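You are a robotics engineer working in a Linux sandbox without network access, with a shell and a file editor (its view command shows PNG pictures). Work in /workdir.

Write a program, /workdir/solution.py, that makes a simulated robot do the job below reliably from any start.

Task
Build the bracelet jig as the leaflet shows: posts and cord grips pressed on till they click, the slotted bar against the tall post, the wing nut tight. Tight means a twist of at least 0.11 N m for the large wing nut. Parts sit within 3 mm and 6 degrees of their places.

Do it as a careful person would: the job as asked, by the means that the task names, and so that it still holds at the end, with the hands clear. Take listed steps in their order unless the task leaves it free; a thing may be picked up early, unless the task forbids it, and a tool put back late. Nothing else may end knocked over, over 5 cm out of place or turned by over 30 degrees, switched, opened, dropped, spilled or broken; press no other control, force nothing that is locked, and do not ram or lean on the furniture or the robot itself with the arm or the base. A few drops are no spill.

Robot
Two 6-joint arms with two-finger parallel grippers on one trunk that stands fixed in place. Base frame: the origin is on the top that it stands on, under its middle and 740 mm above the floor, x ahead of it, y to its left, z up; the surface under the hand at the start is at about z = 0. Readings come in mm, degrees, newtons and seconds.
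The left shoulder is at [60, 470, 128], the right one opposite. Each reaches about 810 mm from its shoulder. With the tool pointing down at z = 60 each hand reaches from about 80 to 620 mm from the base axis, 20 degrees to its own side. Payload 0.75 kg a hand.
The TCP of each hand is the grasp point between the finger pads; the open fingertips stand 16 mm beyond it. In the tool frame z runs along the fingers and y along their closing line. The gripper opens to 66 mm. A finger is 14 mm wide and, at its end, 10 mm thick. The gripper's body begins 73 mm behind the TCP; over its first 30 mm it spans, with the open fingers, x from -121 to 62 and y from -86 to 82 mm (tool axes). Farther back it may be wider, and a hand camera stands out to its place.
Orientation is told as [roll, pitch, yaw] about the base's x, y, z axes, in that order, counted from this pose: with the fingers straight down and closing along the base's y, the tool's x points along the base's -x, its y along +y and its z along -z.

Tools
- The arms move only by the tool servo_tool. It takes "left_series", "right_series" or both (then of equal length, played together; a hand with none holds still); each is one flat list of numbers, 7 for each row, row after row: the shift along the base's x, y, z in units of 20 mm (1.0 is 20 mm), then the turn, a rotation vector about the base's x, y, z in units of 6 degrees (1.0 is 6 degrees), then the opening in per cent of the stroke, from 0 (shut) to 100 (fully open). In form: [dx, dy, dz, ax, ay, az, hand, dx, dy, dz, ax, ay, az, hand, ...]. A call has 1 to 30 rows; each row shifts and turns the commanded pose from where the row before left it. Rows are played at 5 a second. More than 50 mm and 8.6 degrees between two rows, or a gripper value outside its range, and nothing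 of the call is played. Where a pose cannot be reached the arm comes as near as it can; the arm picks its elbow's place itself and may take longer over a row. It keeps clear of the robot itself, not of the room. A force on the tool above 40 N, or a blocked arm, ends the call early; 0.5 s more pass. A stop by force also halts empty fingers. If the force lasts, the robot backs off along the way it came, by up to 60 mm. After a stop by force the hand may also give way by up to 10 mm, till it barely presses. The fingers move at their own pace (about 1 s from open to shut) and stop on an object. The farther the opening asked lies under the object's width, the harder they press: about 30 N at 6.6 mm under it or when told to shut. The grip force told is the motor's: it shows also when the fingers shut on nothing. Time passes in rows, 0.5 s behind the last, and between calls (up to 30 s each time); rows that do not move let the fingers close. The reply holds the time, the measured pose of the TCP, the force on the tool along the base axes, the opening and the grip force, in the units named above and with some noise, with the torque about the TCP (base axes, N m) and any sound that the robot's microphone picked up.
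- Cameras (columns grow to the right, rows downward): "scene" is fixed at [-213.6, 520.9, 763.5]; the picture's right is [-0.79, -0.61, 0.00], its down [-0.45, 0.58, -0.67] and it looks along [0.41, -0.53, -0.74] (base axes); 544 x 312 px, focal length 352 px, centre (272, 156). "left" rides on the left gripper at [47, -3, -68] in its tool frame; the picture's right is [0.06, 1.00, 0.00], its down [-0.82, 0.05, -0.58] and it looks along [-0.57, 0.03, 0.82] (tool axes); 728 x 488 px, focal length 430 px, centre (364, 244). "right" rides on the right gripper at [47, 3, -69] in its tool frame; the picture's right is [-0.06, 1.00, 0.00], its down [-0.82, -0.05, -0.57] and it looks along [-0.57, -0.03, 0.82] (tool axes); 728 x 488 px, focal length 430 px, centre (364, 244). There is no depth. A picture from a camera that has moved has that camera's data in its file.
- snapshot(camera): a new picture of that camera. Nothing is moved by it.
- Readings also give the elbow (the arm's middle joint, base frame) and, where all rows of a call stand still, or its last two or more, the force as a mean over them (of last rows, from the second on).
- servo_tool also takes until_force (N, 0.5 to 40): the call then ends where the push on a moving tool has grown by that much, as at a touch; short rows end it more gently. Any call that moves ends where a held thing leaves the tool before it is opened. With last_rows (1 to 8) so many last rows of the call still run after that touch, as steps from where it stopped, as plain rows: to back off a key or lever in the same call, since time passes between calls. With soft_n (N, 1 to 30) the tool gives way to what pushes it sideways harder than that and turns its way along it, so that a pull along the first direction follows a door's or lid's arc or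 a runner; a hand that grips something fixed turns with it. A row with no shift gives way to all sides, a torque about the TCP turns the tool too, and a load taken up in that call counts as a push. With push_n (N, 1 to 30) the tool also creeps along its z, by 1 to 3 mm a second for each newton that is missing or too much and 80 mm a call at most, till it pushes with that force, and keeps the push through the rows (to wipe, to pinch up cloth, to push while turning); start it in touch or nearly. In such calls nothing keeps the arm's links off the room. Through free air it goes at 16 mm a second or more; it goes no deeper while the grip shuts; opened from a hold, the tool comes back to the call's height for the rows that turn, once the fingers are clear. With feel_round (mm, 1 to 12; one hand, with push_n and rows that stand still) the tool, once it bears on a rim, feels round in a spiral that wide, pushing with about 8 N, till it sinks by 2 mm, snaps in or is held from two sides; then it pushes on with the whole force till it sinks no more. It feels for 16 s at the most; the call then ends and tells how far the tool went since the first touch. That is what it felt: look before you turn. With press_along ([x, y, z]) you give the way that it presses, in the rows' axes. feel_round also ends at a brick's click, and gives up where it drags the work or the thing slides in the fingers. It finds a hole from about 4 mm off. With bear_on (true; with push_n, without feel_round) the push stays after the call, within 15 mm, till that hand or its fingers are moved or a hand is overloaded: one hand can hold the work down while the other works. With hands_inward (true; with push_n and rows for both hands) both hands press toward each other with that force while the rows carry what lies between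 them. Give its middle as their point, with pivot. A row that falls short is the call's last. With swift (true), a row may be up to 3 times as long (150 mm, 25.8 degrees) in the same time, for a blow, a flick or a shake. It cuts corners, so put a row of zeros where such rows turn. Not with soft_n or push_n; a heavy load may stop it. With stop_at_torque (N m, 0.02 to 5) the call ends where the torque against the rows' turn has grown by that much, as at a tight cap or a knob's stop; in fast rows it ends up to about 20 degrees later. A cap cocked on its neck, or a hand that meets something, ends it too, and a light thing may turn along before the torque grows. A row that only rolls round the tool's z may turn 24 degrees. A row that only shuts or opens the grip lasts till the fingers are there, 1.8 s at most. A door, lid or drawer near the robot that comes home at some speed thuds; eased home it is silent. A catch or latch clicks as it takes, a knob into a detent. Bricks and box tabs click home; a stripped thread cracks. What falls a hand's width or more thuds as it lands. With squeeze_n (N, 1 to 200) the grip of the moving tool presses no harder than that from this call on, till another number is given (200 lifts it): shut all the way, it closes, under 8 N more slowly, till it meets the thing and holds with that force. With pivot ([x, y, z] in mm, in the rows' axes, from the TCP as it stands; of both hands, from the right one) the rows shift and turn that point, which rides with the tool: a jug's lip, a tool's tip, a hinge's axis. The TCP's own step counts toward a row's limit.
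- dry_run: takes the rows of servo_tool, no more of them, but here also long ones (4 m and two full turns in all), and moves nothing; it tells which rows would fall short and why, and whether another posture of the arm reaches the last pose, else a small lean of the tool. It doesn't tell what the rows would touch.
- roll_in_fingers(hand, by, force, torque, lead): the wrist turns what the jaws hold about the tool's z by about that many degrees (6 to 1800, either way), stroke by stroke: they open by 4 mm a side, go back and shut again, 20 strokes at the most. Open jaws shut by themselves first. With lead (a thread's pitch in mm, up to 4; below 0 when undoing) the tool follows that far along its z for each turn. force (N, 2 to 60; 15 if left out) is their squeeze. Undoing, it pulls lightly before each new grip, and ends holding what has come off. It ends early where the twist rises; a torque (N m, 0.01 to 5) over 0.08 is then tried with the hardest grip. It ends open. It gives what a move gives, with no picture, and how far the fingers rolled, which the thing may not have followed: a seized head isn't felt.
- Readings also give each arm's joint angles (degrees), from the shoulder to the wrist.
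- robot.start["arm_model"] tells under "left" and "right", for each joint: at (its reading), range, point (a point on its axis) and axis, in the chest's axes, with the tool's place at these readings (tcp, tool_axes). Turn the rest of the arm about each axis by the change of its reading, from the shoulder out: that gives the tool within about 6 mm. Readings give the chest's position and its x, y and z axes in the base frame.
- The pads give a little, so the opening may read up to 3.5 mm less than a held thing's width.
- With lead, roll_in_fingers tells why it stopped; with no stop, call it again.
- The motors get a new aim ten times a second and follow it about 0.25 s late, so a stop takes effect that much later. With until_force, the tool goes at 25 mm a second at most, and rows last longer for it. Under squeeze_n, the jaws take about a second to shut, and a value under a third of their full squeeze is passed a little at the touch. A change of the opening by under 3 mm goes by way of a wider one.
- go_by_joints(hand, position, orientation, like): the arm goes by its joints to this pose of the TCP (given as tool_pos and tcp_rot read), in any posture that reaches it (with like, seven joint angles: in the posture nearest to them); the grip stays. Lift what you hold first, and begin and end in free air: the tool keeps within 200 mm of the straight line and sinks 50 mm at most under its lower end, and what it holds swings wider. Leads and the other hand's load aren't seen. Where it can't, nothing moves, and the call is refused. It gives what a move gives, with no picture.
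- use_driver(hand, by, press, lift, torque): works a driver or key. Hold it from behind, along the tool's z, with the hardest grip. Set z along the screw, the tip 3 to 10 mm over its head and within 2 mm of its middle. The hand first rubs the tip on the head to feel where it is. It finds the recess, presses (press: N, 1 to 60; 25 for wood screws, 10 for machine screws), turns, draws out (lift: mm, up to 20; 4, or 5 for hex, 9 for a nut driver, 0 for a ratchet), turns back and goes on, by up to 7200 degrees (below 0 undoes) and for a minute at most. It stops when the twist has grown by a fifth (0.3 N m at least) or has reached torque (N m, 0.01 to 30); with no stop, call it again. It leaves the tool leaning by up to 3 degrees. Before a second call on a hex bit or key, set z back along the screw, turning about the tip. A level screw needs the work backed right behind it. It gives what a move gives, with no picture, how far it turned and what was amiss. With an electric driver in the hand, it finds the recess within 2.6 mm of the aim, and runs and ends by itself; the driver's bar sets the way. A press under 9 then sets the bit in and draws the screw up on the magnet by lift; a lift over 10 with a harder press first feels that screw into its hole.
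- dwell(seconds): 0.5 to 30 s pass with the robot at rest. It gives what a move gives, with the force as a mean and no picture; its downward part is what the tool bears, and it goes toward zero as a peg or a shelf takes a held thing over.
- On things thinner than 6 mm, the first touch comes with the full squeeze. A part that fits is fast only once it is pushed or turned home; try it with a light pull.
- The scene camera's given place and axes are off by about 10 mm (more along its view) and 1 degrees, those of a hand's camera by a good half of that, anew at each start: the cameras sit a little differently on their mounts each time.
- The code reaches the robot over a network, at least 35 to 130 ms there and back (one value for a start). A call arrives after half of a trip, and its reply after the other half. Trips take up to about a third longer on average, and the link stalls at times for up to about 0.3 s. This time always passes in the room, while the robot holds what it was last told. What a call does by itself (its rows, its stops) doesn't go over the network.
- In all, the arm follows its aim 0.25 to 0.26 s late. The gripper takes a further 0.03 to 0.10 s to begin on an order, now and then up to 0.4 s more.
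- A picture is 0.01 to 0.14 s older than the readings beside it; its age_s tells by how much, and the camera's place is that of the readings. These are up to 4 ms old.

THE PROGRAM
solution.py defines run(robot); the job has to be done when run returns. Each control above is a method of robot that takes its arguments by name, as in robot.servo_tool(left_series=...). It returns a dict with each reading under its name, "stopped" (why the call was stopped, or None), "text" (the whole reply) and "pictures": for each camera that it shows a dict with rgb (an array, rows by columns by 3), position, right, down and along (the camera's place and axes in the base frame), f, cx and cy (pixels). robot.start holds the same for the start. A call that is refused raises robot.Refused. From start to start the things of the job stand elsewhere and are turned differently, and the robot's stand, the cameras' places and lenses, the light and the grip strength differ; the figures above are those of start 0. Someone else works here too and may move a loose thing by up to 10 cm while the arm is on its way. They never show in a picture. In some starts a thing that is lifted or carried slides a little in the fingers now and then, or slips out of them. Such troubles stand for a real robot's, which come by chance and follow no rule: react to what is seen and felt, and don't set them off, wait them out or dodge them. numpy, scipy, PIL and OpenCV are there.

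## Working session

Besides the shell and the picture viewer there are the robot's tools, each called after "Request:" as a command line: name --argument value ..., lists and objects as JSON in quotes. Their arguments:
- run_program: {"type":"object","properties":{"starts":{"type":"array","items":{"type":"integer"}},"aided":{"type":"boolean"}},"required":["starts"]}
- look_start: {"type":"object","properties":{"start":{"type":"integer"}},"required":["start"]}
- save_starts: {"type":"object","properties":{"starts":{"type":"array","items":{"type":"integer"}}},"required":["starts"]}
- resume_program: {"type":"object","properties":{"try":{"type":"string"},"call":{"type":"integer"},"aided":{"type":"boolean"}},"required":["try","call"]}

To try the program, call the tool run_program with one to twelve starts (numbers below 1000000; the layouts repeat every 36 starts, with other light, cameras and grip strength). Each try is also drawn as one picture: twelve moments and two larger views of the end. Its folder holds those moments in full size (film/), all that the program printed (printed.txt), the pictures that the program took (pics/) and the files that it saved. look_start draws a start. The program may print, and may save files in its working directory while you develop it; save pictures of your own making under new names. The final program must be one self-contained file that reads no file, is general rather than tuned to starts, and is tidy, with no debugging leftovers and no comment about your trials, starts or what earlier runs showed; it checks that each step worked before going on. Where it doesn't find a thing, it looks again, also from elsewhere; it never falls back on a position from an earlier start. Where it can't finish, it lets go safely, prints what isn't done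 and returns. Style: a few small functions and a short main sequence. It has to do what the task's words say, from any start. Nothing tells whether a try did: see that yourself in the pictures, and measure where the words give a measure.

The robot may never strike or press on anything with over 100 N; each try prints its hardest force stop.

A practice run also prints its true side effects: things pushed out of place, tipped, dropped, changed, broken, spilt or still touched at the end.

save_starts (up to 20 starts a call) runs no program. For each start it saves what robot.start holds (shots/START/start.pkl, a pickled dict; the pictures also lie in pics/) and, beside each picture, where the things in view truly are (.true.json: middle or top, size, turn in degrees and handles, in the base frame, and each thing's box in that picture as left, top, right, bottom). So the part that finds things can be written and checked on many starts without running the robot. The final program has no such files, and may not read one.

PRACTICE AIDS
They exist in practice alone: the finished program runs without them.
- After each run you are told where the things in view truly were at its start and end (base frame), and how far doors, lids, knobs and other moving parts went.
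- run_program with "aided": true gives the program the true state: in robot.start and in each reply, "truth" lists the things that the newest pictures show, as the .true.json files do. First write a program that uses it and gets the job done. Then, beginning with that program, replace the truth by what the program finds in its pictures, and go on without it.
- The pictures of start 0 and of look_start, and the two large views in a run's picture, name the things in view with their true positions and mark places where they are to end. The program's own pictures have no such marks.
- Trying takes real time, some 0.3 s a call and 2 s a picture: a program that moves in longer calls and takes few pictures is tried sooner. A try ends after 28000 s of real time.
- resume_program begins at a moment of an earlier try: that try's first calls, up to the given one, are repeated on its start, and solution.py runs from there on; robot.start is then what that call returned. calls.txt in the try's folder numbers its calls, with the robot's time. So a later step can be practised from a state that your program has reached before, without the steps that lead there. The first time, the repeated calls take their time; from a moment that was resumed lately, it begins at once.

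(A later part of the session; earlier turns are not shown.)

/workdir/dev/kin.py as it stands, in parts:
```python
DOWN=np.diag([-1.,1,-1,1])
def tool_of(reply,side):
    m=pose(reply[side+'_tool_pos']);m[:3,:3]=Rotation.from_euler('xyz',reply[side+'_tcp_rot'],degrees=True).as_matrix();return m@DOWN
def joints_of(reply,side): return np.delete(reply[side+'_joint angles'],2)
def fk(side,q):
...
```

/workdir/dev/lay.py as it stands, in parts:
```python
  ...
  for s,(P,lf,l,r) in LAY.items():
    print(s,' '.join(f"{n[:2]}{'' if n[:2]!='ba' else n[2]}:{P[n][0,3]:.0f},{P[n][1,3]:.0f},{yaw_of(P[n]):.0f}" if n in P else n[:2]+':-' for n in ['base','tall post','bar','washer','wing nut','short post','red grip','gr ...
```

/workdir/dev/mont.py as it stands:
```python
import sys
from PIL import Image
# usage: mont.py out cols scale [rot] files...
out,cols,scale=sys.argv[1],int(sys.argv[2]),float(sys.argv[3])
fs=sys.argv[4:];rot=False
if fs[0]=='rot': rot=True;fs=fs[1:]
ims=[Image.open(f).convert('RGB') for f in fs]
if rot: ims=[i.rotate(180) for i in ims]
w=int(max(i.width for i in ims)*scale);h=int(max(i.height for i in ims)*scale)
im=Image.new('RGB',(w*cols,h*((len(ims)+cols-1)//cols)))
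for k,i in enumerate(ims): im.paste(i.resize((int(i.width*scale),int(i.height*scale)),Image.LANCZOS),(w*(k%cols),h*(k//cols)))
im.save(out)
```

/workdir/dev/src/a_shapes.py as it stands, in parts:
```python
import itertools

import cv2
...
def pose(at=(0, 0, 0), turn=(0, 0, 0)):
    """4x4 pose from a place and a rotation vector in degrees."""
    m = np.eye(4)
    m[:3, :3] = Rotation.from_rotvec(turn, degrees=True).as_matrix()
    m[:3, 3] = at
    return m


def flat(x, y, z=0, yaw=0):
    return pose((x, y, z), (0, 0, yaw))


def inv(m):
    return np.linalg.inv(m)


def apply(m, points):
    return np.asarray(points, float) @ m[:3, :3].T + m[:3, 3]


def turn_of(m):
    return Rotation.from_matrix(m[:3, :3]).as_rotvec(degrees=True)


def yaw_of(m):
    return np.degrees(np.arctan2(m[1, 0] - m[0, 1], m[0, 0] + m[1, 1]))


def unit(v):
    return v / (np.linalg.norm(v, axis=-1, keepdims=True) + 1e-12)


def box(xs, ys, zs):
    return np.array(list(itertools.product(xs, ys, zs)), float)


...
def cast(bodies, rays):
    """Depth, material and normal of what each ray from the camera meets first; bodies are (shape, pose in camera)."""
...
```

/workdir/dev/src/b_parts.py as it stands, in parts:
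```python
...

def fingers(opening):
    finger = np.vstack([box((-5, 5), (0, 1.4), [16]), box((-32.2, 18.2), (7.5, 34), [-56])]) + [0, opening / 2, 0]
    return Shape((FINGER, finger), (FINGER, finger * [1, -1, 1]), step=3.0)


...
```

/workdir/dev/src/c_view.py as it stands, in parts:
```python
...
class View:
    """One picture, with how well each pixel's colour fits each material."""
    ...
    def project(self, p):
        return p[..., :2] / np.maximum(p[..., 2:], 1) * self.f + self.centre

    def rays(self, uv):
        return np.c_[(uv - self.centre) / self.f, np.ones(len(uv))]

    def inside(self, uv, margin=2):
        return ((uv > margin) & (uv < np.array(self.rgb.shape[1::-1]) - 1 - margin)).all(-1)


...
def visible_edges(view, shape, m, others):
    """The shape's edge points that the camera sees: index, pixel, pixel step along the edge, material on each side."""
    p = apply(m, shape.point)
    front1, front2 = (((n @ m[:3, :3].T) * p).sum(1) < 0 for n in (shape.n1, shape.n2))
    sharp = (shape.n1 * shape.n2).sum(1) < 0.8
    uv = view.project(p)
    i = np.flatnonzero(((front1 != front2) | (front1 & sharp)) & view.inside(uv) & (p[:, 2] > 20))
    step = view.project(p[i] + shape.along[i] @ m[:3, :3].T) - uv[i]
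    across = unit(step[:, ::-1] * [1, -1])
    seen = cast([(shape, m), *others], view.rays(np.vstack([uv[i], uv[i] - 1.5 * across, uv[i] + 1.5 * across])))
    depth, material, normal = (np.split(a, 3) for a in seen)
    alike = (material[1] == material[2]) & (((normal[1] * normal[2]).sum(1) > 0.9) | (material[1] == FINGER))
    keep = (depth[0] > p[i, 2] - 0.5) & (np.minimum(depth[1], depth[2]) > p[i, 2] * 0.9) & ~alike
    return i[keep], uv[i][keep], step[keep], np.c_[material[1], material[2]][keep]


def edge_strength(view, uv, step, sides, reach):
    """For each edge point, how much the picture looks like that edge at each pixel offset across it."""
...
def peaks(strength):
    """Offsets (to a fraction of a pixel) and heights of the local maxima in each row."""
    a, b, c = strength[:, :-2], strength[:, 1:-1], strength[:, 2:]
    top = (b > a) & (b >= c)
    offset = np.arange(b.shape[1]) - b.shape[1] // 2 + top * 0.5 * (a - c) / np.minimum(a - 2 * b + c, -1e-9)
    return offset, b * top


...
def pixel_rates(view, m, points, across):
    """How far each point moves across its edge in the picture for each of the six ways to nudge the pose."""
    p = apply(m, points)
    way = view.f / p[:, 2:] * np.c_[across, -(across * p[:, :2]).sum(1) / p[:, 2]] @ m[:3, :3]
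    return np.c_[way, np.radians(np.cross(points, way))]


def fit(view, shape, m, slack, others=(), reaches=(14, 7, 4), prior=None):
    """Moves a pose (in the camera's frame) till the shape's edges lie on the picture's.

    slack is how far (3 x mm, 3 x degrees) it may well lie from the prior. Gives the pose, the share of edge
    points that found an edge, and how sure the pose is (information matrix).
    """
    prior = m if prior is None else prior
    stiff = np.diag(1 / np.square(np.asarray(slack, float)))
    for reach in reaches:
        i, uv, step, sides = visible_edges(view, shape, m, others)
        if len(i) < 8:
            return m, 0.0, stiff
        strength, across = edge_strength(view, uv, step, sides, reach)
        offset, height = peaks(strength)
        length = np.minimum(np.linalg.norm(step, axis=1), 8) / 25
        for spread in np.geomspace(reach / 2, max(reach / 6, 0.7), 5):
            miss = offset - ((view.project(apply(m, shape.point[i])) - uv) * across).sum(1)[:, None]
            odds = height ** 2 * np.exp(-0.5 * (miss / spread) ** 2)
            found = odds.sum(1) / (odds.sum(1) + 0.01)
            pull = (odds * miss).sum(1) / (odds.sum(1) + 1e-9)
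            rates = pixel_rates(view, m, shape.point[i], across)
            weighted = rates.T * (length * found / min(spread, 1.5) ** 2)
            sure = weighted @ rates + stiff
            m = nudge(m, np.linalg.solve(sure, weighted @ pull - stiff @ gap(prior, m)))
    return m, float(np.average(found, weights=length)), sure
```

View /workdir/dev/m.png

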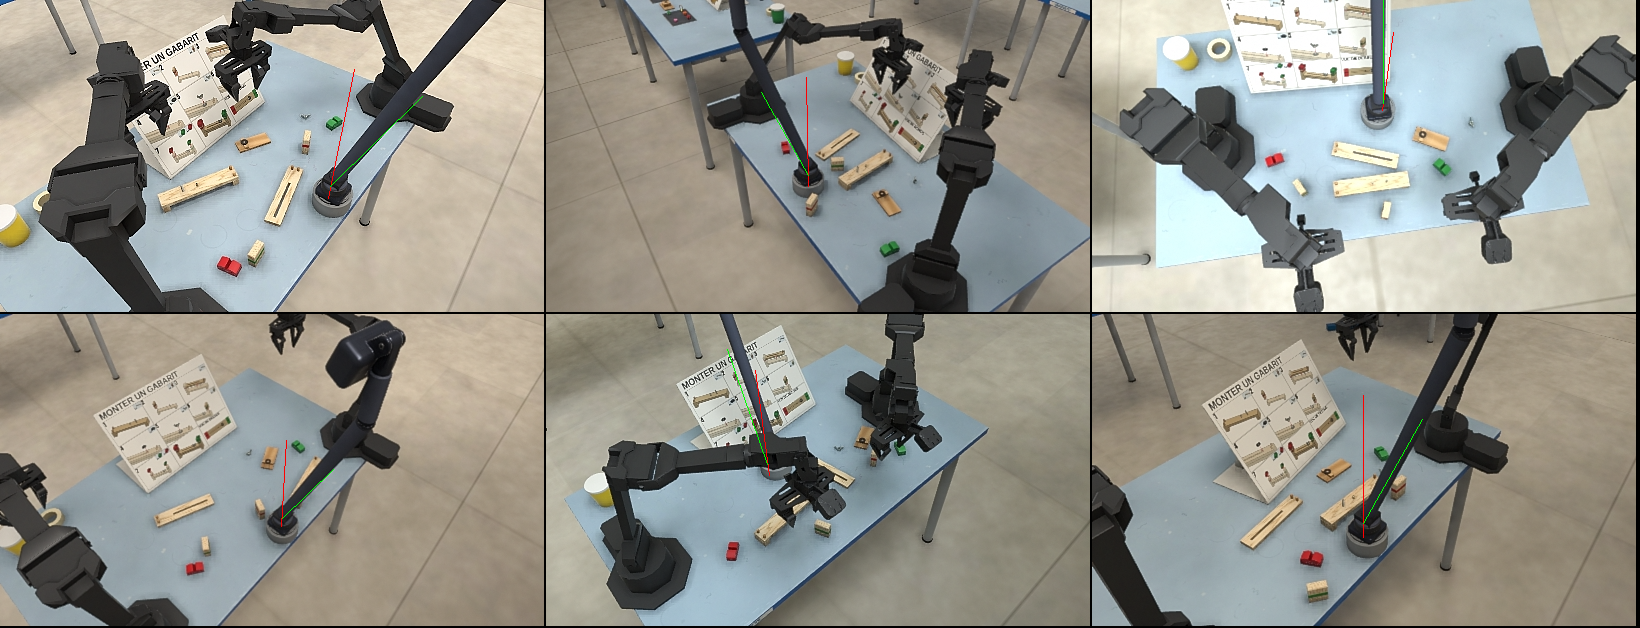

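```bash
cd /workdir/dev; python - <<'E'
exec(open('/workdir/dev/dv.py').read())
E=[];Z=set();F=[];C=[];S=[]
for s in range(36):
    st=pickle.load(open(f'/workdir/shots/{s}/start.pkl','rb'))
    for side in('left','right'):
        T=tool_of(st,side);E.append(gap(T,fk(side,joints_of(st,side))[1]));v=View(st['pictures'][side]);F.append(v.f);C.append(np.r_[(inv(T)@v.told)[:3,3],turn_of(inv(T)@v.told)]);S.append(np.r_[T[:3,3],yaw_of(T@DOWN)])
    for t in json.load(open(f'/workdir/shots/{s}/pics/000_scene.true.json'))['things']:
        Z.add((t['name'],tuple(t['foot_top_z']),tuple(t['size'])))
print(np.abs(E).max(0),min(F),max(F));C=np.array(C);print(C[::2].mean(0),C[::2].std(0));print(C[1::2].mean(0),C[1::2].std(0))
S=np.array(S);print(S[::2].min(0),S[::2].max(0),S[1::2].min(0),S[1::2].max(0))
for z in sorted(Z): print(z)
E
```

```text
[0.87 0.78 0.62 0.11 0.12 0.14] 429.6 429.6
[ 46.92  -2.73 -68.31 -28.07 -26.45  83.62] [1.14 0.97 0.49 0.06 0.06 0.07]
[ 46.78   2.75 -67.24 -26.86 -28.53  90.2 ] [1.11 1.07 0.82 0.07 0.05 0.06]
[282.8   2.  223.6  -0.4] [417.4 469.4 327.7   0.1] [ 283.  -470.   203.2    0. ] [418.8 -19.7 345.7   0.4]
('cord grip', (0.0, 24.0), (25.0, 49.0, 24.0))
('hardware rest', (0.0, 16.0), (100.0, 44.0, 16.0))
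('jig leaflet', (0.0, 265.0), (420.0, 193.0, 265.0))
('large wing nut', (-6.0, 17.0), (33.0, 14.0, 16.0))
('large wing nut', (0.0, 16.0), (33.0, 14.0, 16.0))
('masking tape roll', (0.0, 24.0), (68.0, 65.0, 24.0))
('nylon washer', (16.0, 19.0), (22.0, 21.0, 3.0))
('ruled jig base', (0.0, 54.0), (208.0, 42.0, 54.0))
('sealed paste pot', (0.0, 83.0), (75.0, 75.0, 83.0))
('short jig post', (0.0, 47.0), (18.0, 42.0, 47.0))
('slotted jig bar', (0.0, 23.0), (190.0, 42.0, 23.0))
('tall jig post', (0.0, 58.0), (18.0, 42.0, 58.0))
```

```bash
cd /workdir/dev; python - <<'E'
exec(open('/workdir/dev/dv.py').read())
for s in range(36):
    for t in json.load(open(f'/workdir/shots/{s}/pics/000_scene.true.json'))['things']:
        if t['tilt']!=0 or t['foot_top_z'][0]<0: print(s,t)
E
```

```text
29 {'name': 'large wing nut', 'centre': [309.0, -229.0, 5.0], 'size': [33.0, 14.0, 16.0], 'yaw': 86.0, 'tilt': 101, 'foot_top_z': [-6.0, 17.0], 'box': [244, 114, 252, 122]}
```

```bash
cd /workdir/dev; mkdir -p old; cp -r src old/src0; python - <<'E'
import re
s=open('src/a_shapes.py').read()
s=s.replace('''import itertools
''','''import functools
import itertools
''')
s=s.replace('''    m[:3, :3] = Rotation.from_rotvec(turn, degrees=True).as_matrix()
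''','''    m[:3, :3] = cv2.Rodrigues(np.radians(turn, dtype=float))[0]
''')
s=s.replace('''def unit(v):''','''def tilt_of(m):
    return np.degrees(np.arccos(np.clip(m[..., 2, 2], -1, 1)))


def nudge(m, x):
    return m @ pose(x[:3], x[3:])


def gap(a, b):
    """Shift (mm) and turn (degrees) from pose a to pose b, in a's axes."""
    d = inv(a) @ b
    return np.r_[d[:3, 3], turn_of(d)]


def carried(m):
    """Maps a small nudge in the frame m to the same motion told in m's parent frame."""
    r = m[:3, :3]
    return np.block([[r, np.radians(np.cross(m[:3, 3], r.T).T)], [0 * r, r]])


def spread(*sigmas):
    return np.diag(np.square(np.array(sigmas, float)))


def unit(v):''')
open('src/a_shapes.py','w').write(s)
s=open('src/c_view.py').read()
s=re.sub(r'def nudge.*?(?=def pixel_rates)','',s,flags=re.S)
s=s.replace('sharp = (shape.n1 * shape.n2).sum(1) < 0.8','sharp = (shape.n1 * shape.n2).sum(1) < 0.88')
s=s[:s.index('def fit(')]+'''def fit(view, shape, m, prior, doubt, others=(), reaches=(14, 7, 4)):
    """Moves the pose m (in the camera's frame) till the shape's edges lie on the picture's.

    doubt is the covariance of the prior pose. Gives the pose, the share of edge points that found an edge,
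    and the information that the picture holds about the pose.
    """
    stiff = inv(doubt)
    for reach in reaches:
        i, uv, step, sides = visible_edges(view, shape, m, others)
        if len(i) < 8:
            return m, 0.0, 0 * stiff
        strength, across = edge_strength(view, uv, step, sides, reach)
        offset, height = peaks(strength)
        length = np.minimum(np.linalg.norm(step, axis=1), 8) / 25
        for width in np.geomspace(reach / 2, max(reach / 6, 0.7), 5):
            miss = offset - ((view.project(apply(m, shape.point[i])) - uv) * across).sum(1)[:, None]
            odds = height ** 2 * np.exp(-0.5 * (miss / width) ** 2)
            found = odds.sum(1) / (odds.sum(1) + 0.01)
            pull = (odds * miss).sum(1) / (odds.sum(1) + 1e-9)
            rates = pixel_rates(view, m, shape.point[i], across)
            weighted = rates.T * (length * found / min(width, 1.5) ** 2)
            sure = weighted @ rates
            m = nudge(m, np.linalg.solve(sure + stiff, weighted @ pull - stiff @ gap(prior, m)))
    return m, float(np.average(found, weights=length)), sure
'''
open('src/c_view.py','w').write(s)
s=open('src/b_parts.py').read()
s=s.replace('''def fingers(opening):
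    finger = np.vstack([box((-5, 5), (0, 1.4), [16]), box((-32.2, 18.2), (7.5, 34), [-56])]) + [0, opening / 2, 0]''','''@functools.cache
def fingers(opening):
    finger = np.vstack([box((-1.2, 8.8), (0, 1.4), [16]), box((-28.4, 22), (7.5, 34), [-56])]) + [0, opening / 2, 0]''')
open('src/b_parts.py','w').write(s)
E
cat > src/e_reach.py <<'E'


DOWN = np.diag([-1.0, 1, -1, 1])
SIDES = {"left": 1, "right": -1}
LINKS = [(0, 0, 0), (0, 0, 0), (60, 0, 300), (300, 0, 0), (0, 0, 0), (0, 0, 0)]
AXES = np.eye(3)[[2, 1, 1, 0, 1, 0]]
WRIST = pose((199.7, 0, 0), (0, -90, 0)) @ DOWN
LOW, HIGH = np.array([(-170, -98, -56, -100, 20, -167), (170, 64, 82, 100, 120, 167)])


def shoulder(side):
    return np.array([60, 470 * SIDES[side], 128.0])


def chain(side, joints):
    """The frames of the six joints and of the tool."""
    frames = [pose(shoulder(side))]
    for link, axis, angle in zip(LINKS, AXES, joints):
        frames.append(frames[-1] @ pose(link, axis * angle))
    return frames[1:] + [frames[-1] @ WRIST]


def joints_for(side, tools):
    """Joint angles, elbow up, for one tool pose or many; the arm is stretched where it cannot reach."""
    wrist = tools @ inv(WRIST)
    x, y, z = np.moveaxis(wrist[..., :3, 3] - shoulder(side), -1, 0)
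    upper, fore, crook = np.hypot(60, 300), 300, np.arctan2(60, 300)
    span = np.minimum(np.sqrt(x * x + y * y + z * z), upper + fore - 0.01)
    swing = np.arctan2(y, x)
    lift = np.arctan2(np.hypot(x, y), z) - np.arccos((upper ** 2 + span ** 2 - fore ** 2) / (2 * upper * span)) - crook
    bend = np.pi / 2 - np.arccos((upper ** 2 + fore ** 2 - span ** 2) / (2 * upper * fore)) + crook
    w = Rotation.from_euler("ZY", np.stack([swing, lift + bend], -1)).inv().as_matrix() @ wrist[..., :3, :3]
    return np.degrees(np.stack([swing, lift, bend, np.arctan2(w[..., 1, 0], -w[..., 2, 0]),
                                np.arccos(np.clip(w[..., 0, 0], -1, 1)), np.arctan2(w[..., 0, 1], w[..., 0, 2])], -1))


def strain(side, tools):
    """How awkward tool poses are for an arm: 0 when easy, infinite beyond its reach."""
    joints = joints_for(side, tools)
    room = np.minimum(joints - LOW, HIGH - joints)
    cost = (np.maximum(1 - room / [10, 10, 30, 10, 15, 15], 0) ** 2) @ [1, 1, 3, 1, 1, 1]
    return np.where(room.min(-1) < 0, np.inf, cost)


def hand_spheres(opening):
    """Spheres (x, y, z, radius) in the tool's frame that cover the fingers and the gripper's body."""
    finger = np.array([(3.8, 3, 10, 6), (2.5, 6, -3, 10), (1, 10, -22, 16), (-2, 18, -46, 22)]) + [0, opening / 2, 0, 0]
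    body = [(0, y, -100, 32) for y in (-56, -20, 20, 56)]
    body += [(44, 0, -82, 20), (-55, 0, -115, 28), (-92, 0, -108, 36), (0, 0, -150, 42), (0, 0, -205, 42)]
    return np.vstack([finger, finger * [1, -1, 1, 1], body])
E
python - <<'E'
for f in ['a_shapes','b_parts','c_view','d_search','e_reach']: exec(open(f'/workdir/dev/src/{f}.py').read())
q=np.array([-40,10,20,5,80,33.]);T=chain('left',q)[-1];print(joints_for('left',T),joints_for('left',np.array([T,T])).shape,strain('left',T))
m=pose((10,20,30),(10,40,-20));x=np.array([.1,.2,.3,.1,-.2,.15]);print(carried(m)@x,gap(np.eye(4),nudge(m,x)@inv(m)))
for side in SIDES:
  for x,y,yaw in[(140,110,0),(140,320,0),(190,320,180),(190,110,180),(260,470,0)]:
    T=flat(x,y*SIDES[side],240,yaw)@pose(turn=(0,20,0))@DOWN;print(joints_for(side,T).round(),strain(side,T),apply(T,[[47,0,-68]]).round())
E
```

```text
[-40.  10.  20.   5.  80.  33.] (2, 6) 0.0
[ 0.47010828  0.11686134  0.09491378  0.08655043 -0.25189167  0.03949187] [ 0.47025755  0.11696743  0.09526329  0.08655043 -0.25189167  0.03949187]
[-68.   6.  -7. -19.  99. -69.] 0.0 [[119. 110. 320.]]
[-45. -28.  27. -15. 105. -47.] 0.000173152374379901 [[119. 320. 320.]]
[-68. -38.  33.  18.  87. 113.] 0.0 [[211. 320. 320.]]
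[-80.   1.  -1.  20.  87.  99.] 0.0 [[211. 110. 320.]]
[  0. -17.  18.   0. 109.   0.] 0.07520253219087064 [[239. 470. 320.]]
[68.  6. -7. 19. 99. 69.] 0.0 [[ 119. -110.  320.]]
[ 45. -28.  27.  15. 105.  47.] 0.000173152374379901 [[ 119. -320.  320.]]
[  68.  -38.   33.  -18.   87. -113.] 0.0 [[ 211. -320.  320.]]
[ 80.   1.  -1. -20.  87. -99.] 0.0 [[ 211. -110.  320.]]
[  0. -17.  18.   0. 109.   0.] 0.07520253219087064 [[ 239. -470.  320.]]
```

```bash
cd /workdir/dev; cat > src/f_arm.py <<'E'


class Trouble(Exception):
    """A step did not go as planned."""


class Arm:
    """One arm. Poses are true ones, in the base frame; the offsets and the mount turn them into what the arm reads."""

    def __init__(self, robot, side):
        self.robot, self.side = robot, side
        self.opening, self.held, self.grip = 66, None, None
        self.note(robot.start)
        view = View(robot.start["pictures"][side])
        self.offsets, self.mount = np.zeros(6), inv(self.reading) @ view.told
        self.hand_eye = inv(self.mount)

    def note(self, reply):
        self.reply, self.width = reply, reply[self.side + "_grip_width"]
        self.reading = pose(reply[self.side + "_tool_pos"])
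        self.reading[:3, :3] = Rotation.from_euler("xyz", reply[self.side + "_tcp_rot"], degrees=True).as_matrix()
        self.reading = self.reading @ DOWN
        self.joints = joints_for(self.side, self.reading)

    def camera(self, joints=None):
        return chain(self.side, (self.joints if joints is None else joints) + self.offsets)[-1] @ self.mount

    def tool(self):
        return self.camera() @ self.hand_eye

    def joints_at(self, tool):
        return joints_for(self.side, tool @ inv(self.mount @ self.hand_eye)) - self.offsets

    def play(self, tools, **options):
        """Moves through these poses, one a row. False if the move was cut short."""
        path = [self.reading] + [chain(self.side, self.joints_at(tool))[-1] for tool in tools]
        rows = [[*(b - a)[:3, 3] / 20, *turn_of(b @ inv(a)) / 6, self.opening / 0.66] for a, b in zip(path, path[1:])]
        for first in range(0, len(rows), 30):
            series = np.ravel(rows[first:first + 30]).tolist()
            self.note(self.robot.servo_tool(**{self.side + "_series": series}, **options))
            if self.reply["stopped"] or "short by" in self.reply["text"]:
                return False
        return True

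    def slide(self, goal, pace=20, **options):
        """Moves in a straight line, at most pace mm a row."""
        start = self.tool()
        step = gap(start, goal)
        count = int(max(np.linalg.norm(step[:3]) / pace, np.linalg.norm(step[3:]) / 6)) + 1
        return self.play([nudge(start, step * (k + 1) / count) for k in range(count)], **options)

    def settle(self, goal, within=(0.5, 1.5), point=np.eye(4), tries=8):
        """Works against the joints' friction till a point of the tool is near enough its goal (sideways, in height)."""
        for _ in range(tries):
            miss = ((goal - self.tool()) @ point)[:3, 3]
            if np.hypot(*miss[:2]) < within[0] and abs(miss[2]) < within[1] and abs(gap(self.tool(), goal)[3:]).max() < 1:
                return True
            if not self.slide(goal):
                break
        return False

    def set_fingers(self, opening, **options):
        self.opening = opening
        self.play([self.tool()], **options)

    def picture(self, table_colour=None):
        view = View(self.robot.snapshot(camera=self.side)["pictures"][self.side], table_colour)
        view.arm, view.joints, view.fingers = self, self.joints, fingers(round(self.width))
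        return view
E
cat > hooks.py <<'E'
import pickle,os,time,json
class Spy:
    def __init__(s,r):
        s.r=r;s.start=r.start;s.Refused=r.Refused;s.log=[];s.out=open('trace.txt','w');s.truth=r.start.get('truth');s.n=0
    def __getattr__(s,name):
        def call(**k):
            rep=getattr(s.r,name)(**k);s.n+=1
            s.log.append((name,k,{**rep,'pictures':{c:{a:b for a,b in p.items() if a!='rgb'} for c,p in rep.get('pictures',{}).items()}}))
            if name=='snapshot': s.truth=rep.get('truth')
            else:
                ex=[x for x in rep['text'].split('\n') if not x.startswith(('left_','right_','chest','time','left joints','right joints','stops so','truth'))]
                sd='left' if 'left_series' in k or k.get('hand')=='left' else 'right'
                if name!='dry_run':
                    ser=np.reshape(k.get(sd+'_series',[0]*7),(-1,7))
                    s.out.write(f"   #{s.n} {name[:5]} {sd[0]} n{len(ser)} d{(ser[:,:3].sum(0)*20).round(1)} {({a:b for a,b in k.items() if 'series' not in a}) or ''} -> {rep[sd+'_tool_pos']} {rep[sd+'_tcp_rot']} F{rep[sd+'_contact_force']} Tz{rep[sd+'_torque'][2]} w{rep[sd+'_grip_width']} {' | '.join(ex)}\n");s.out.flush()
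            return rep
        return call
    def save(s): pickle.dump(s.log,open('calls.pkl','wb'))
SPY=[None]
def trace(*a):
    t=' '.join(str(np.round(x,2)) if isinstance(x,(np.ndarray,float,np.floating)) else str(x) for x in a)
    if SPY[0]: SPY[0].out.write(f'[{SPY[0].n}] '+t+'\n');SPY[0].out.flush()
    else: print(t)
np.set_printoptions(precision=2,suppress=True,linewidth=200)
E
cat > /workdir/solution.py <<'E'
import glob
for f in sorted(glob.glob('/workdir/dev/src/*.py'))+['/workdir/dev/hooks.py']: exec(compile(open(f).read(),f,'exec'))
def go(a,T):
    q0,q1=joints_for(a.side,a.tool()),joints_for(a.side,T);n=int(np.abs(q1-q0).sum()/7)+2
    a.play([chain(a.side,q0+(q1-q0)*t)[-1] for t in np.linspace(0,1,n)[1:]])
def run(robot):
    robot=SPY[0]=Spy(robot);A=[Arm(robot,s) for s in SIDES];D=[]
    park=lambda a:go(a,flat(260,470*SIDES[a.side],240)@DOWN)
    park(A[1])
    for a in A:
        for x,y,yaw in[(150,100,0),(150,320,0),(200,310,180),(200,100,180)]:
            go(a,flat(x,y*SIDES[a.side],240,yaw)@pose(turn=(0,20,0))@DOWN)
            r=robot.snapshot(camera=a.side);p=r['pictures'][a.side]
            D.append((a.side,a.joints,{**p,'rgb':cv2.imencode('.png',p['rgb'])[1]},r['truth']))
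        if a is A[0]: park(a)
    pickle.dump(D,open('survey.pkl','wb'))
E
```

```text
(no output)
```

Request:
run_program --starts '[10,7,29]' --aided true

```text
start 10: the program ran to its end; ended at 61 s after 22 calls; force stops 0; side effects: none; picture: runs/011_start10/film.png
truly, at the start (base frame, mm): ruled jig base middle [243.0, -13.0, 27.0], turned -1.0 degrees; slotted jig bar middle [204.0, 145.0, 12.0], turned -88.0 degrees; nylon washer middle [225.0, -134.0, 18.0], turned -68.0 degrees; tall jig post middle [117.0, -225.0, 29.0], turned 122.0 degrees; large wing nut middle [308.0, -196.0, 8.0], turned 71.0 degrees; short jig post middle [40.0, 188.0, 23.0], turned 82.0 degrees; cord grip middle [103.0, 266.0, 12.0], turned -48.0 degrees; cord grip middle [207.0, -305.0, 12.0], turned 116.0 degrees; jig leaflet middle [502.0, 138.0, 133.0], turned -96.0 degrees; hardware rest middle [235.0, -159.0, 8.0], turned -68.0 degrees; masking tape roll middle [570.0, 450.0, 12.0], turned -90.0 degrees
truly, at the end (base frame, mm): ruled jig base middle [243.0, -13.0, 27.0], turned -1.0 degrees; slotted jig bar middle [204.0, 145.0, 12.0], turned -88.0 degrees; nylon washer middle [225.0, -134.0, 18.0], turned -68.0 degrees; tall jig post middle [117.0, -225.0, 29.0], turned 122.0 degrees; short jig post middle [40.0, 188.0, 23.0], turned 82.0 degrees; cord grip middle [103.0, 266.0, 12.0], turned -48.0 degrees; cord grip middle [207.0, -305.0, 12.0], turned 116.0 degrees; hardware rest middle [235.0, -159.0, 8.0], turned -68.0 degrees; sealed paste pot middle [550.0, 550.0, 42.0], turned -90.0 degrees; masking tape roll middle [570.0, 450.0, 12.0], turned -90.0 degrees; jig leaflet middle [502.0, 138.0, 133.0], turned -96.0 degrees

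start 7: the program ran to its end; ended at 58 s after 22 calls; force stops 0; side effects: none; picture: runs/011_start7/film.png
truly, at the start (base frame, mm): ruled jig base middle [210.0, -50.0, 27.0], turned 90.0 degrees; slotted jig bar middle [121.0, -54.0, 12.0], turned -110.0 degrees; nylon washer middle [86.0, 119.0, 18.0], turned 62.0 degrees; tall jig post middle [288.0, -22.0, 29.0], turned -110.0 degrees; large wing nut middle [68.0, 269.0, 8.0], turned -178.0 degrees; short jig post middle [194.0, -245.0, 23.0], turned -63.0 degrees; cord grip middle [101.0, -311.0, 12.0], turned 13.0 degrees; cord grip middle [187.0, 157.0, 12.0], turned -54.0 degrees; hardware rest middle [99.0, 142.0, 8.0], turned 62.0 degrees
truly, at the end (base frame, mm): ruled jig base middle [210.0, -50.0, 27.0], turned 90.0 degrees; slotted jig bar middle [121.0, -54.0, 12.0], turned -110.0 degrees; nylon washer middle [86.0, 119.0, 18.0], turned 62.0 degrees; tall jig post middle [288.0, -22.0, 29.0], turned -110.0 degrees; large wing nut middle [68.0, 269.0, 8.0], turned -178.0 degrees; short jig post middle [194.0, -245.0, 23.0], turned -63.0 degrees; cord grip middle [101.0, -311.0, 12.0], turned 13.0 degrees; cord grip middle [187.0, 157.0, 12.0], turned -54.0 degrees; hardware rest middle [99.0, 142.0, 8.0], turned 62.0 degrees; jig leaflet middle [-202.0, -152.0, 133.0], turned 87.0 degrees

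start 29: the program ran to its end; ended at 61 s after 22 calls; force stops 0; side effects: none; picture: runs/011_start29/film.png
truly, at the start (base frame, mm): ruled jig base middle [90.0, -50.0, 27.0], turned -90.0 degrees; slotted jig bar middle [232.0, 2.0, 12.0], turned 157.0 degrees; nylon washer middle [282.0, -185.0, 18.0], turned -113.0 degrees; tall jig post middle [53.0, -252.0, 29.0], turned 129.0 degrees; large wing nut middle [309.0, -229.0, 5.0], turned 86.0 degrees; short jig post middle [127.0, 104.0, 23.0], turned 14.0 degrees; cord grip middle [199.0, 273.0, 12.0], turned 62.0 degrees; cord grip middle [118.0, -291.0, 12.0], turned -14.0 degrees; jig leaflet middle [491.0, -135.0, 133.0], turned -81.0 degrees; hardware rest middle [271.0, -210.0, 8.0], turned -113.0 degrees; masking tape roll middle [570.0, 350.0, 12.0], turned -90.0 degrees
truly, at the end (base frame, mm): ruled jig base middle [90.0, -50.0, 27.0], turned -90.0 degrees; slotted jig bar middle [232.0, 2.0, 12.0], turned 157.0 degrees; nylon washer middle [282.0, -185.0, 18.0], turned -113.0 degrees; tall jig post middle [53.0, -252.0, 29.0], turned 129.0 degrees; large wing nut middle [309.0, -229.0, 5.0], turned 86.0 degrees; short jig post middle [127.0, 104.0, 23.0], turned 14.0 degrees; cord grip middle [199.0, 273.0, 12.0], turned 62.0 degrees; cord grip middle [118.0, -291.0, 12.0], turned -14.0 degrees; hardware rest middle [271.0, -210.0, 8.0], turned -113.0 degrees; jig leaflet middle [491.0, -135.0, 133.0], turned -81.0 degrees; masking tape roll middle [570.0, 350.0, 12.0], turned -90.0 degrees
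```

```bash
cd /workdir/dev; python mont.py m.png 4 0.55 $(ls ../runs/011_start29/pics/*.png | grep -v 000_) $(ls ../runs/011_start7/pics/*.png | grep -v 000_)
```

```text
(no output)
```

View /workdir/dev/m.png

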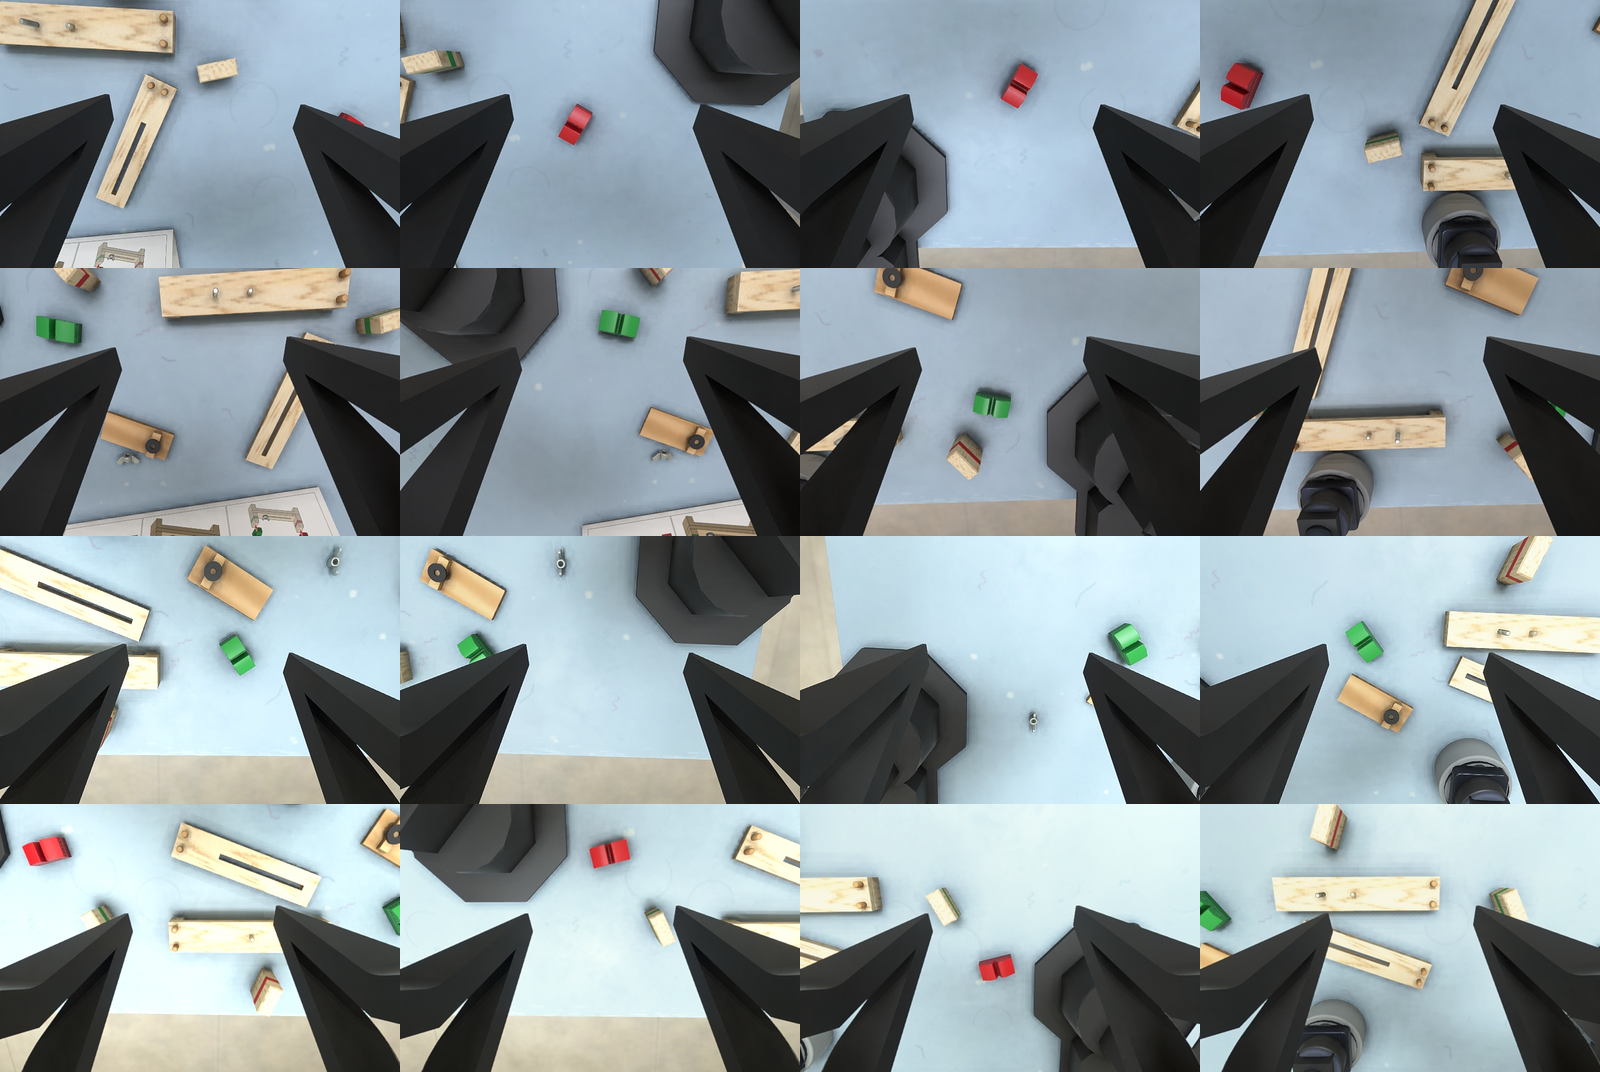

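```bash
cd /workdir/dev; cat > dv.py <<'E'
import pickle,json,glob,os,sys,time
os.environ['OMP_NUM_THREADS']='1';os.environ['OPENBLAS_NUM_THREADS']='1'
for f in sorted(glob.glob('/workdir/dev/src/*.py'))+['/workdir/dev/hooks.py']: exec(compile(open(f).read(),f,'exec'))
cv2.setNumThreads(1)
from PIL import Image
def loadpic(path):
    d=json.load(open(path.replace('.png','.json')));d['rgb']=np.array(Image.open(path).convert('RGB'));return d
def overlay(view,bodies,sc=2,crop=True,others=()):
    im=cv2.resize(view.rgb.astype('uint8'),None,fx=sc,fy=sc,interpolation=cv2.INTER_CUBIC);allp=[np.zeros((0,2))]
    for k,(s,m) in enumerate(bodies):
        i,uv,step,sides=visible_edges(view,s,m,[b for j,b in enumerate(bodies) if j!=k]+list(others))
        for a,d in zip(uv,step):
            p,q=((a-d*.25+.5)*sc-.5)*16,((a+d*.25+.5)*sc-.5)*16
            cv2.line(im,tuple(p.astype(int).tolist()),tuple(q.astype(int).tolist()),[(255,0,255),(0,80,255),(0,255,255),(255,255,0)][k%4],1,cv2.LINE_AA,4)
        allp.append(uv)
    if crop and len(np.vstack(allp)):
        allp=np.vstack(allp)*sc;lo=np.maximum(allp.min(0)-25,0).astype(int);hi=(allp.max(0)+25).astype(int);im=im[lo[1]:hi[1],lo[0]:hi[0]]
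    return im
def sheet(ims,out='/workdir/dev/m.png',W=1600):
    x=y=h=0;pos=[]
    for i in ims:
        if x+i.shape[1]>W and x: x=0;y+=h;h=0
        pos.append((x,y));x+=i.shape[1]+2;h=max(h,i.shape[0]+2)
    im=Image.new('RGB',(W,y+h))
    for i,p in zip(ims,pos): im.paste(Image.fromarray(np.ascontiguousarray(i)),p)
    im.save(out)
NAMES={'ruled jig base':'base','slotted jig bar':'bar','nylon washer':'washer','tall jig post':'tall post','large wing nut':'wing nut','short jig post':'short post','hardware rest':'rest','jig leaflet':'leaflet'}
def truth_poses(things,start=0):
    out={}
    for t in things:
        n=NAMES.get(t['name'])
        if t['name']=='cord grip': n='red grip' if (t['centre'][1]>0)!=(start%36 in(7,23)) else 'green grip'
        if n: out[n]=flat(t['centre'][0],t['centre'][1],t['foot_top_z'][0],t['yaw'])
    return out
E
cat > cov.py <<'E'
exec(open('/workdir/dev/dv.py').read())
st=pickle.load(open('/workdir/shots/0/start.pkl','rb'))
class R: start=st
a=Arm(R,'left');v=View(st['pictures']['left'])
uv=np.stack(np.meshgrid(np.arange(0,728,4),np.arange(0,488,4)),-1).reshape(-1,2)
hid=np.isfinite(cast([(fingers(66),a.hand_eye)],v.rays(uv))[0]).reshape(122,182).astype('uint8')
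hid[0]=hid[-1]=1;hid[:,0]=hid[:,-1]=1;free=cv2.distanceTransform(1-hid,cv2.DIST_L2,3)*4
G=np.array([(x,y,15) for x in range(-50,420,20) for y in range(0,460,20) if np.hypot(x-60,y-470)>110 and np.hypot(x,y)>50])
C=[]
for x in range(80,290,30):
 for y in range(30,380,35):
  for yaw in range(-180,180,45):
   for p in (10,20,30):
    T=flat(x,y,240,yaw)@pose(turn=(0,p,0))@DOWN
    if strain('left',T)>.3 or apply(T,[[-121,0,-100]])[0,0]<30: continue
    P=apply(inv(T@a.mount),G);u=v.project(P);ok=v.inside(u)
    f=np.where(ok,free[np.clip(u[:,1]/4,0,121).astype(int),np.clip(u[:,0]/4,0,181).astype(int)],0)
    C.append(((x,y,yaw,p),np.clip(f/430*P[:,2]/55,0,1)**2*np.clip(360/np.linalg.norm(P,axis=1),0,1)**2))
M=np.array([c[1] for c in C]);print(M.shape)
for n in(4,5):
    sel=[0]*n
    for it in range(6*n):
        k=it%n;rest=np.prod(1-.75*M[[s for j,s in enumerate(sel) if j!=k]],0);sel[k]=int(((rest*(1-.75*M))**2).sum(1).argmin())
    print([C[s][0] for s in sel],np.quantile(M[sel].max(0),[0,.05,.2,.5]),np.quantile(M[sel].sum(0),[0,.05,.2,.5]))
E
python cov.py
```

```text
(1102, 504)
[(80, 240, 45, 10), (230, 170, 45, 10), (200, 65, 0, 20), (140, 30, 135, 10)] [0.   0.51 0.76 0.98] [0.   0.65 0.9  1.03]
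[(140, 205, 135, 10), (200, 345, 0, 20), (110, 310, -45, 10), (140, 30, 135, 10), (200, 65, 0, 20)] [0.   0.69 0.87 1.  ] [0.   0.85 1.   1.34]
```

```bash
cd /workdir; python - <<'E'
s=open('solution.py').read()
s=s.replace("for x,y,yaw in[(150,100,0),(150,320,0),(200,310,180),(200,100,180)]:","for x,y,yaw,p in[(200,65,0,20),(200,340,0,20),(115,300,-50,10),(145,205,140,10),(145,35,140,10)]:")
s=s.replace("240,yaw)@pose(turn=(0,20,0))","240,yaw*SIDES[a.side])@pose(turn=(0,p,0))")
open('solution.py','w').write(s)
E
```

```text
(no output)
```

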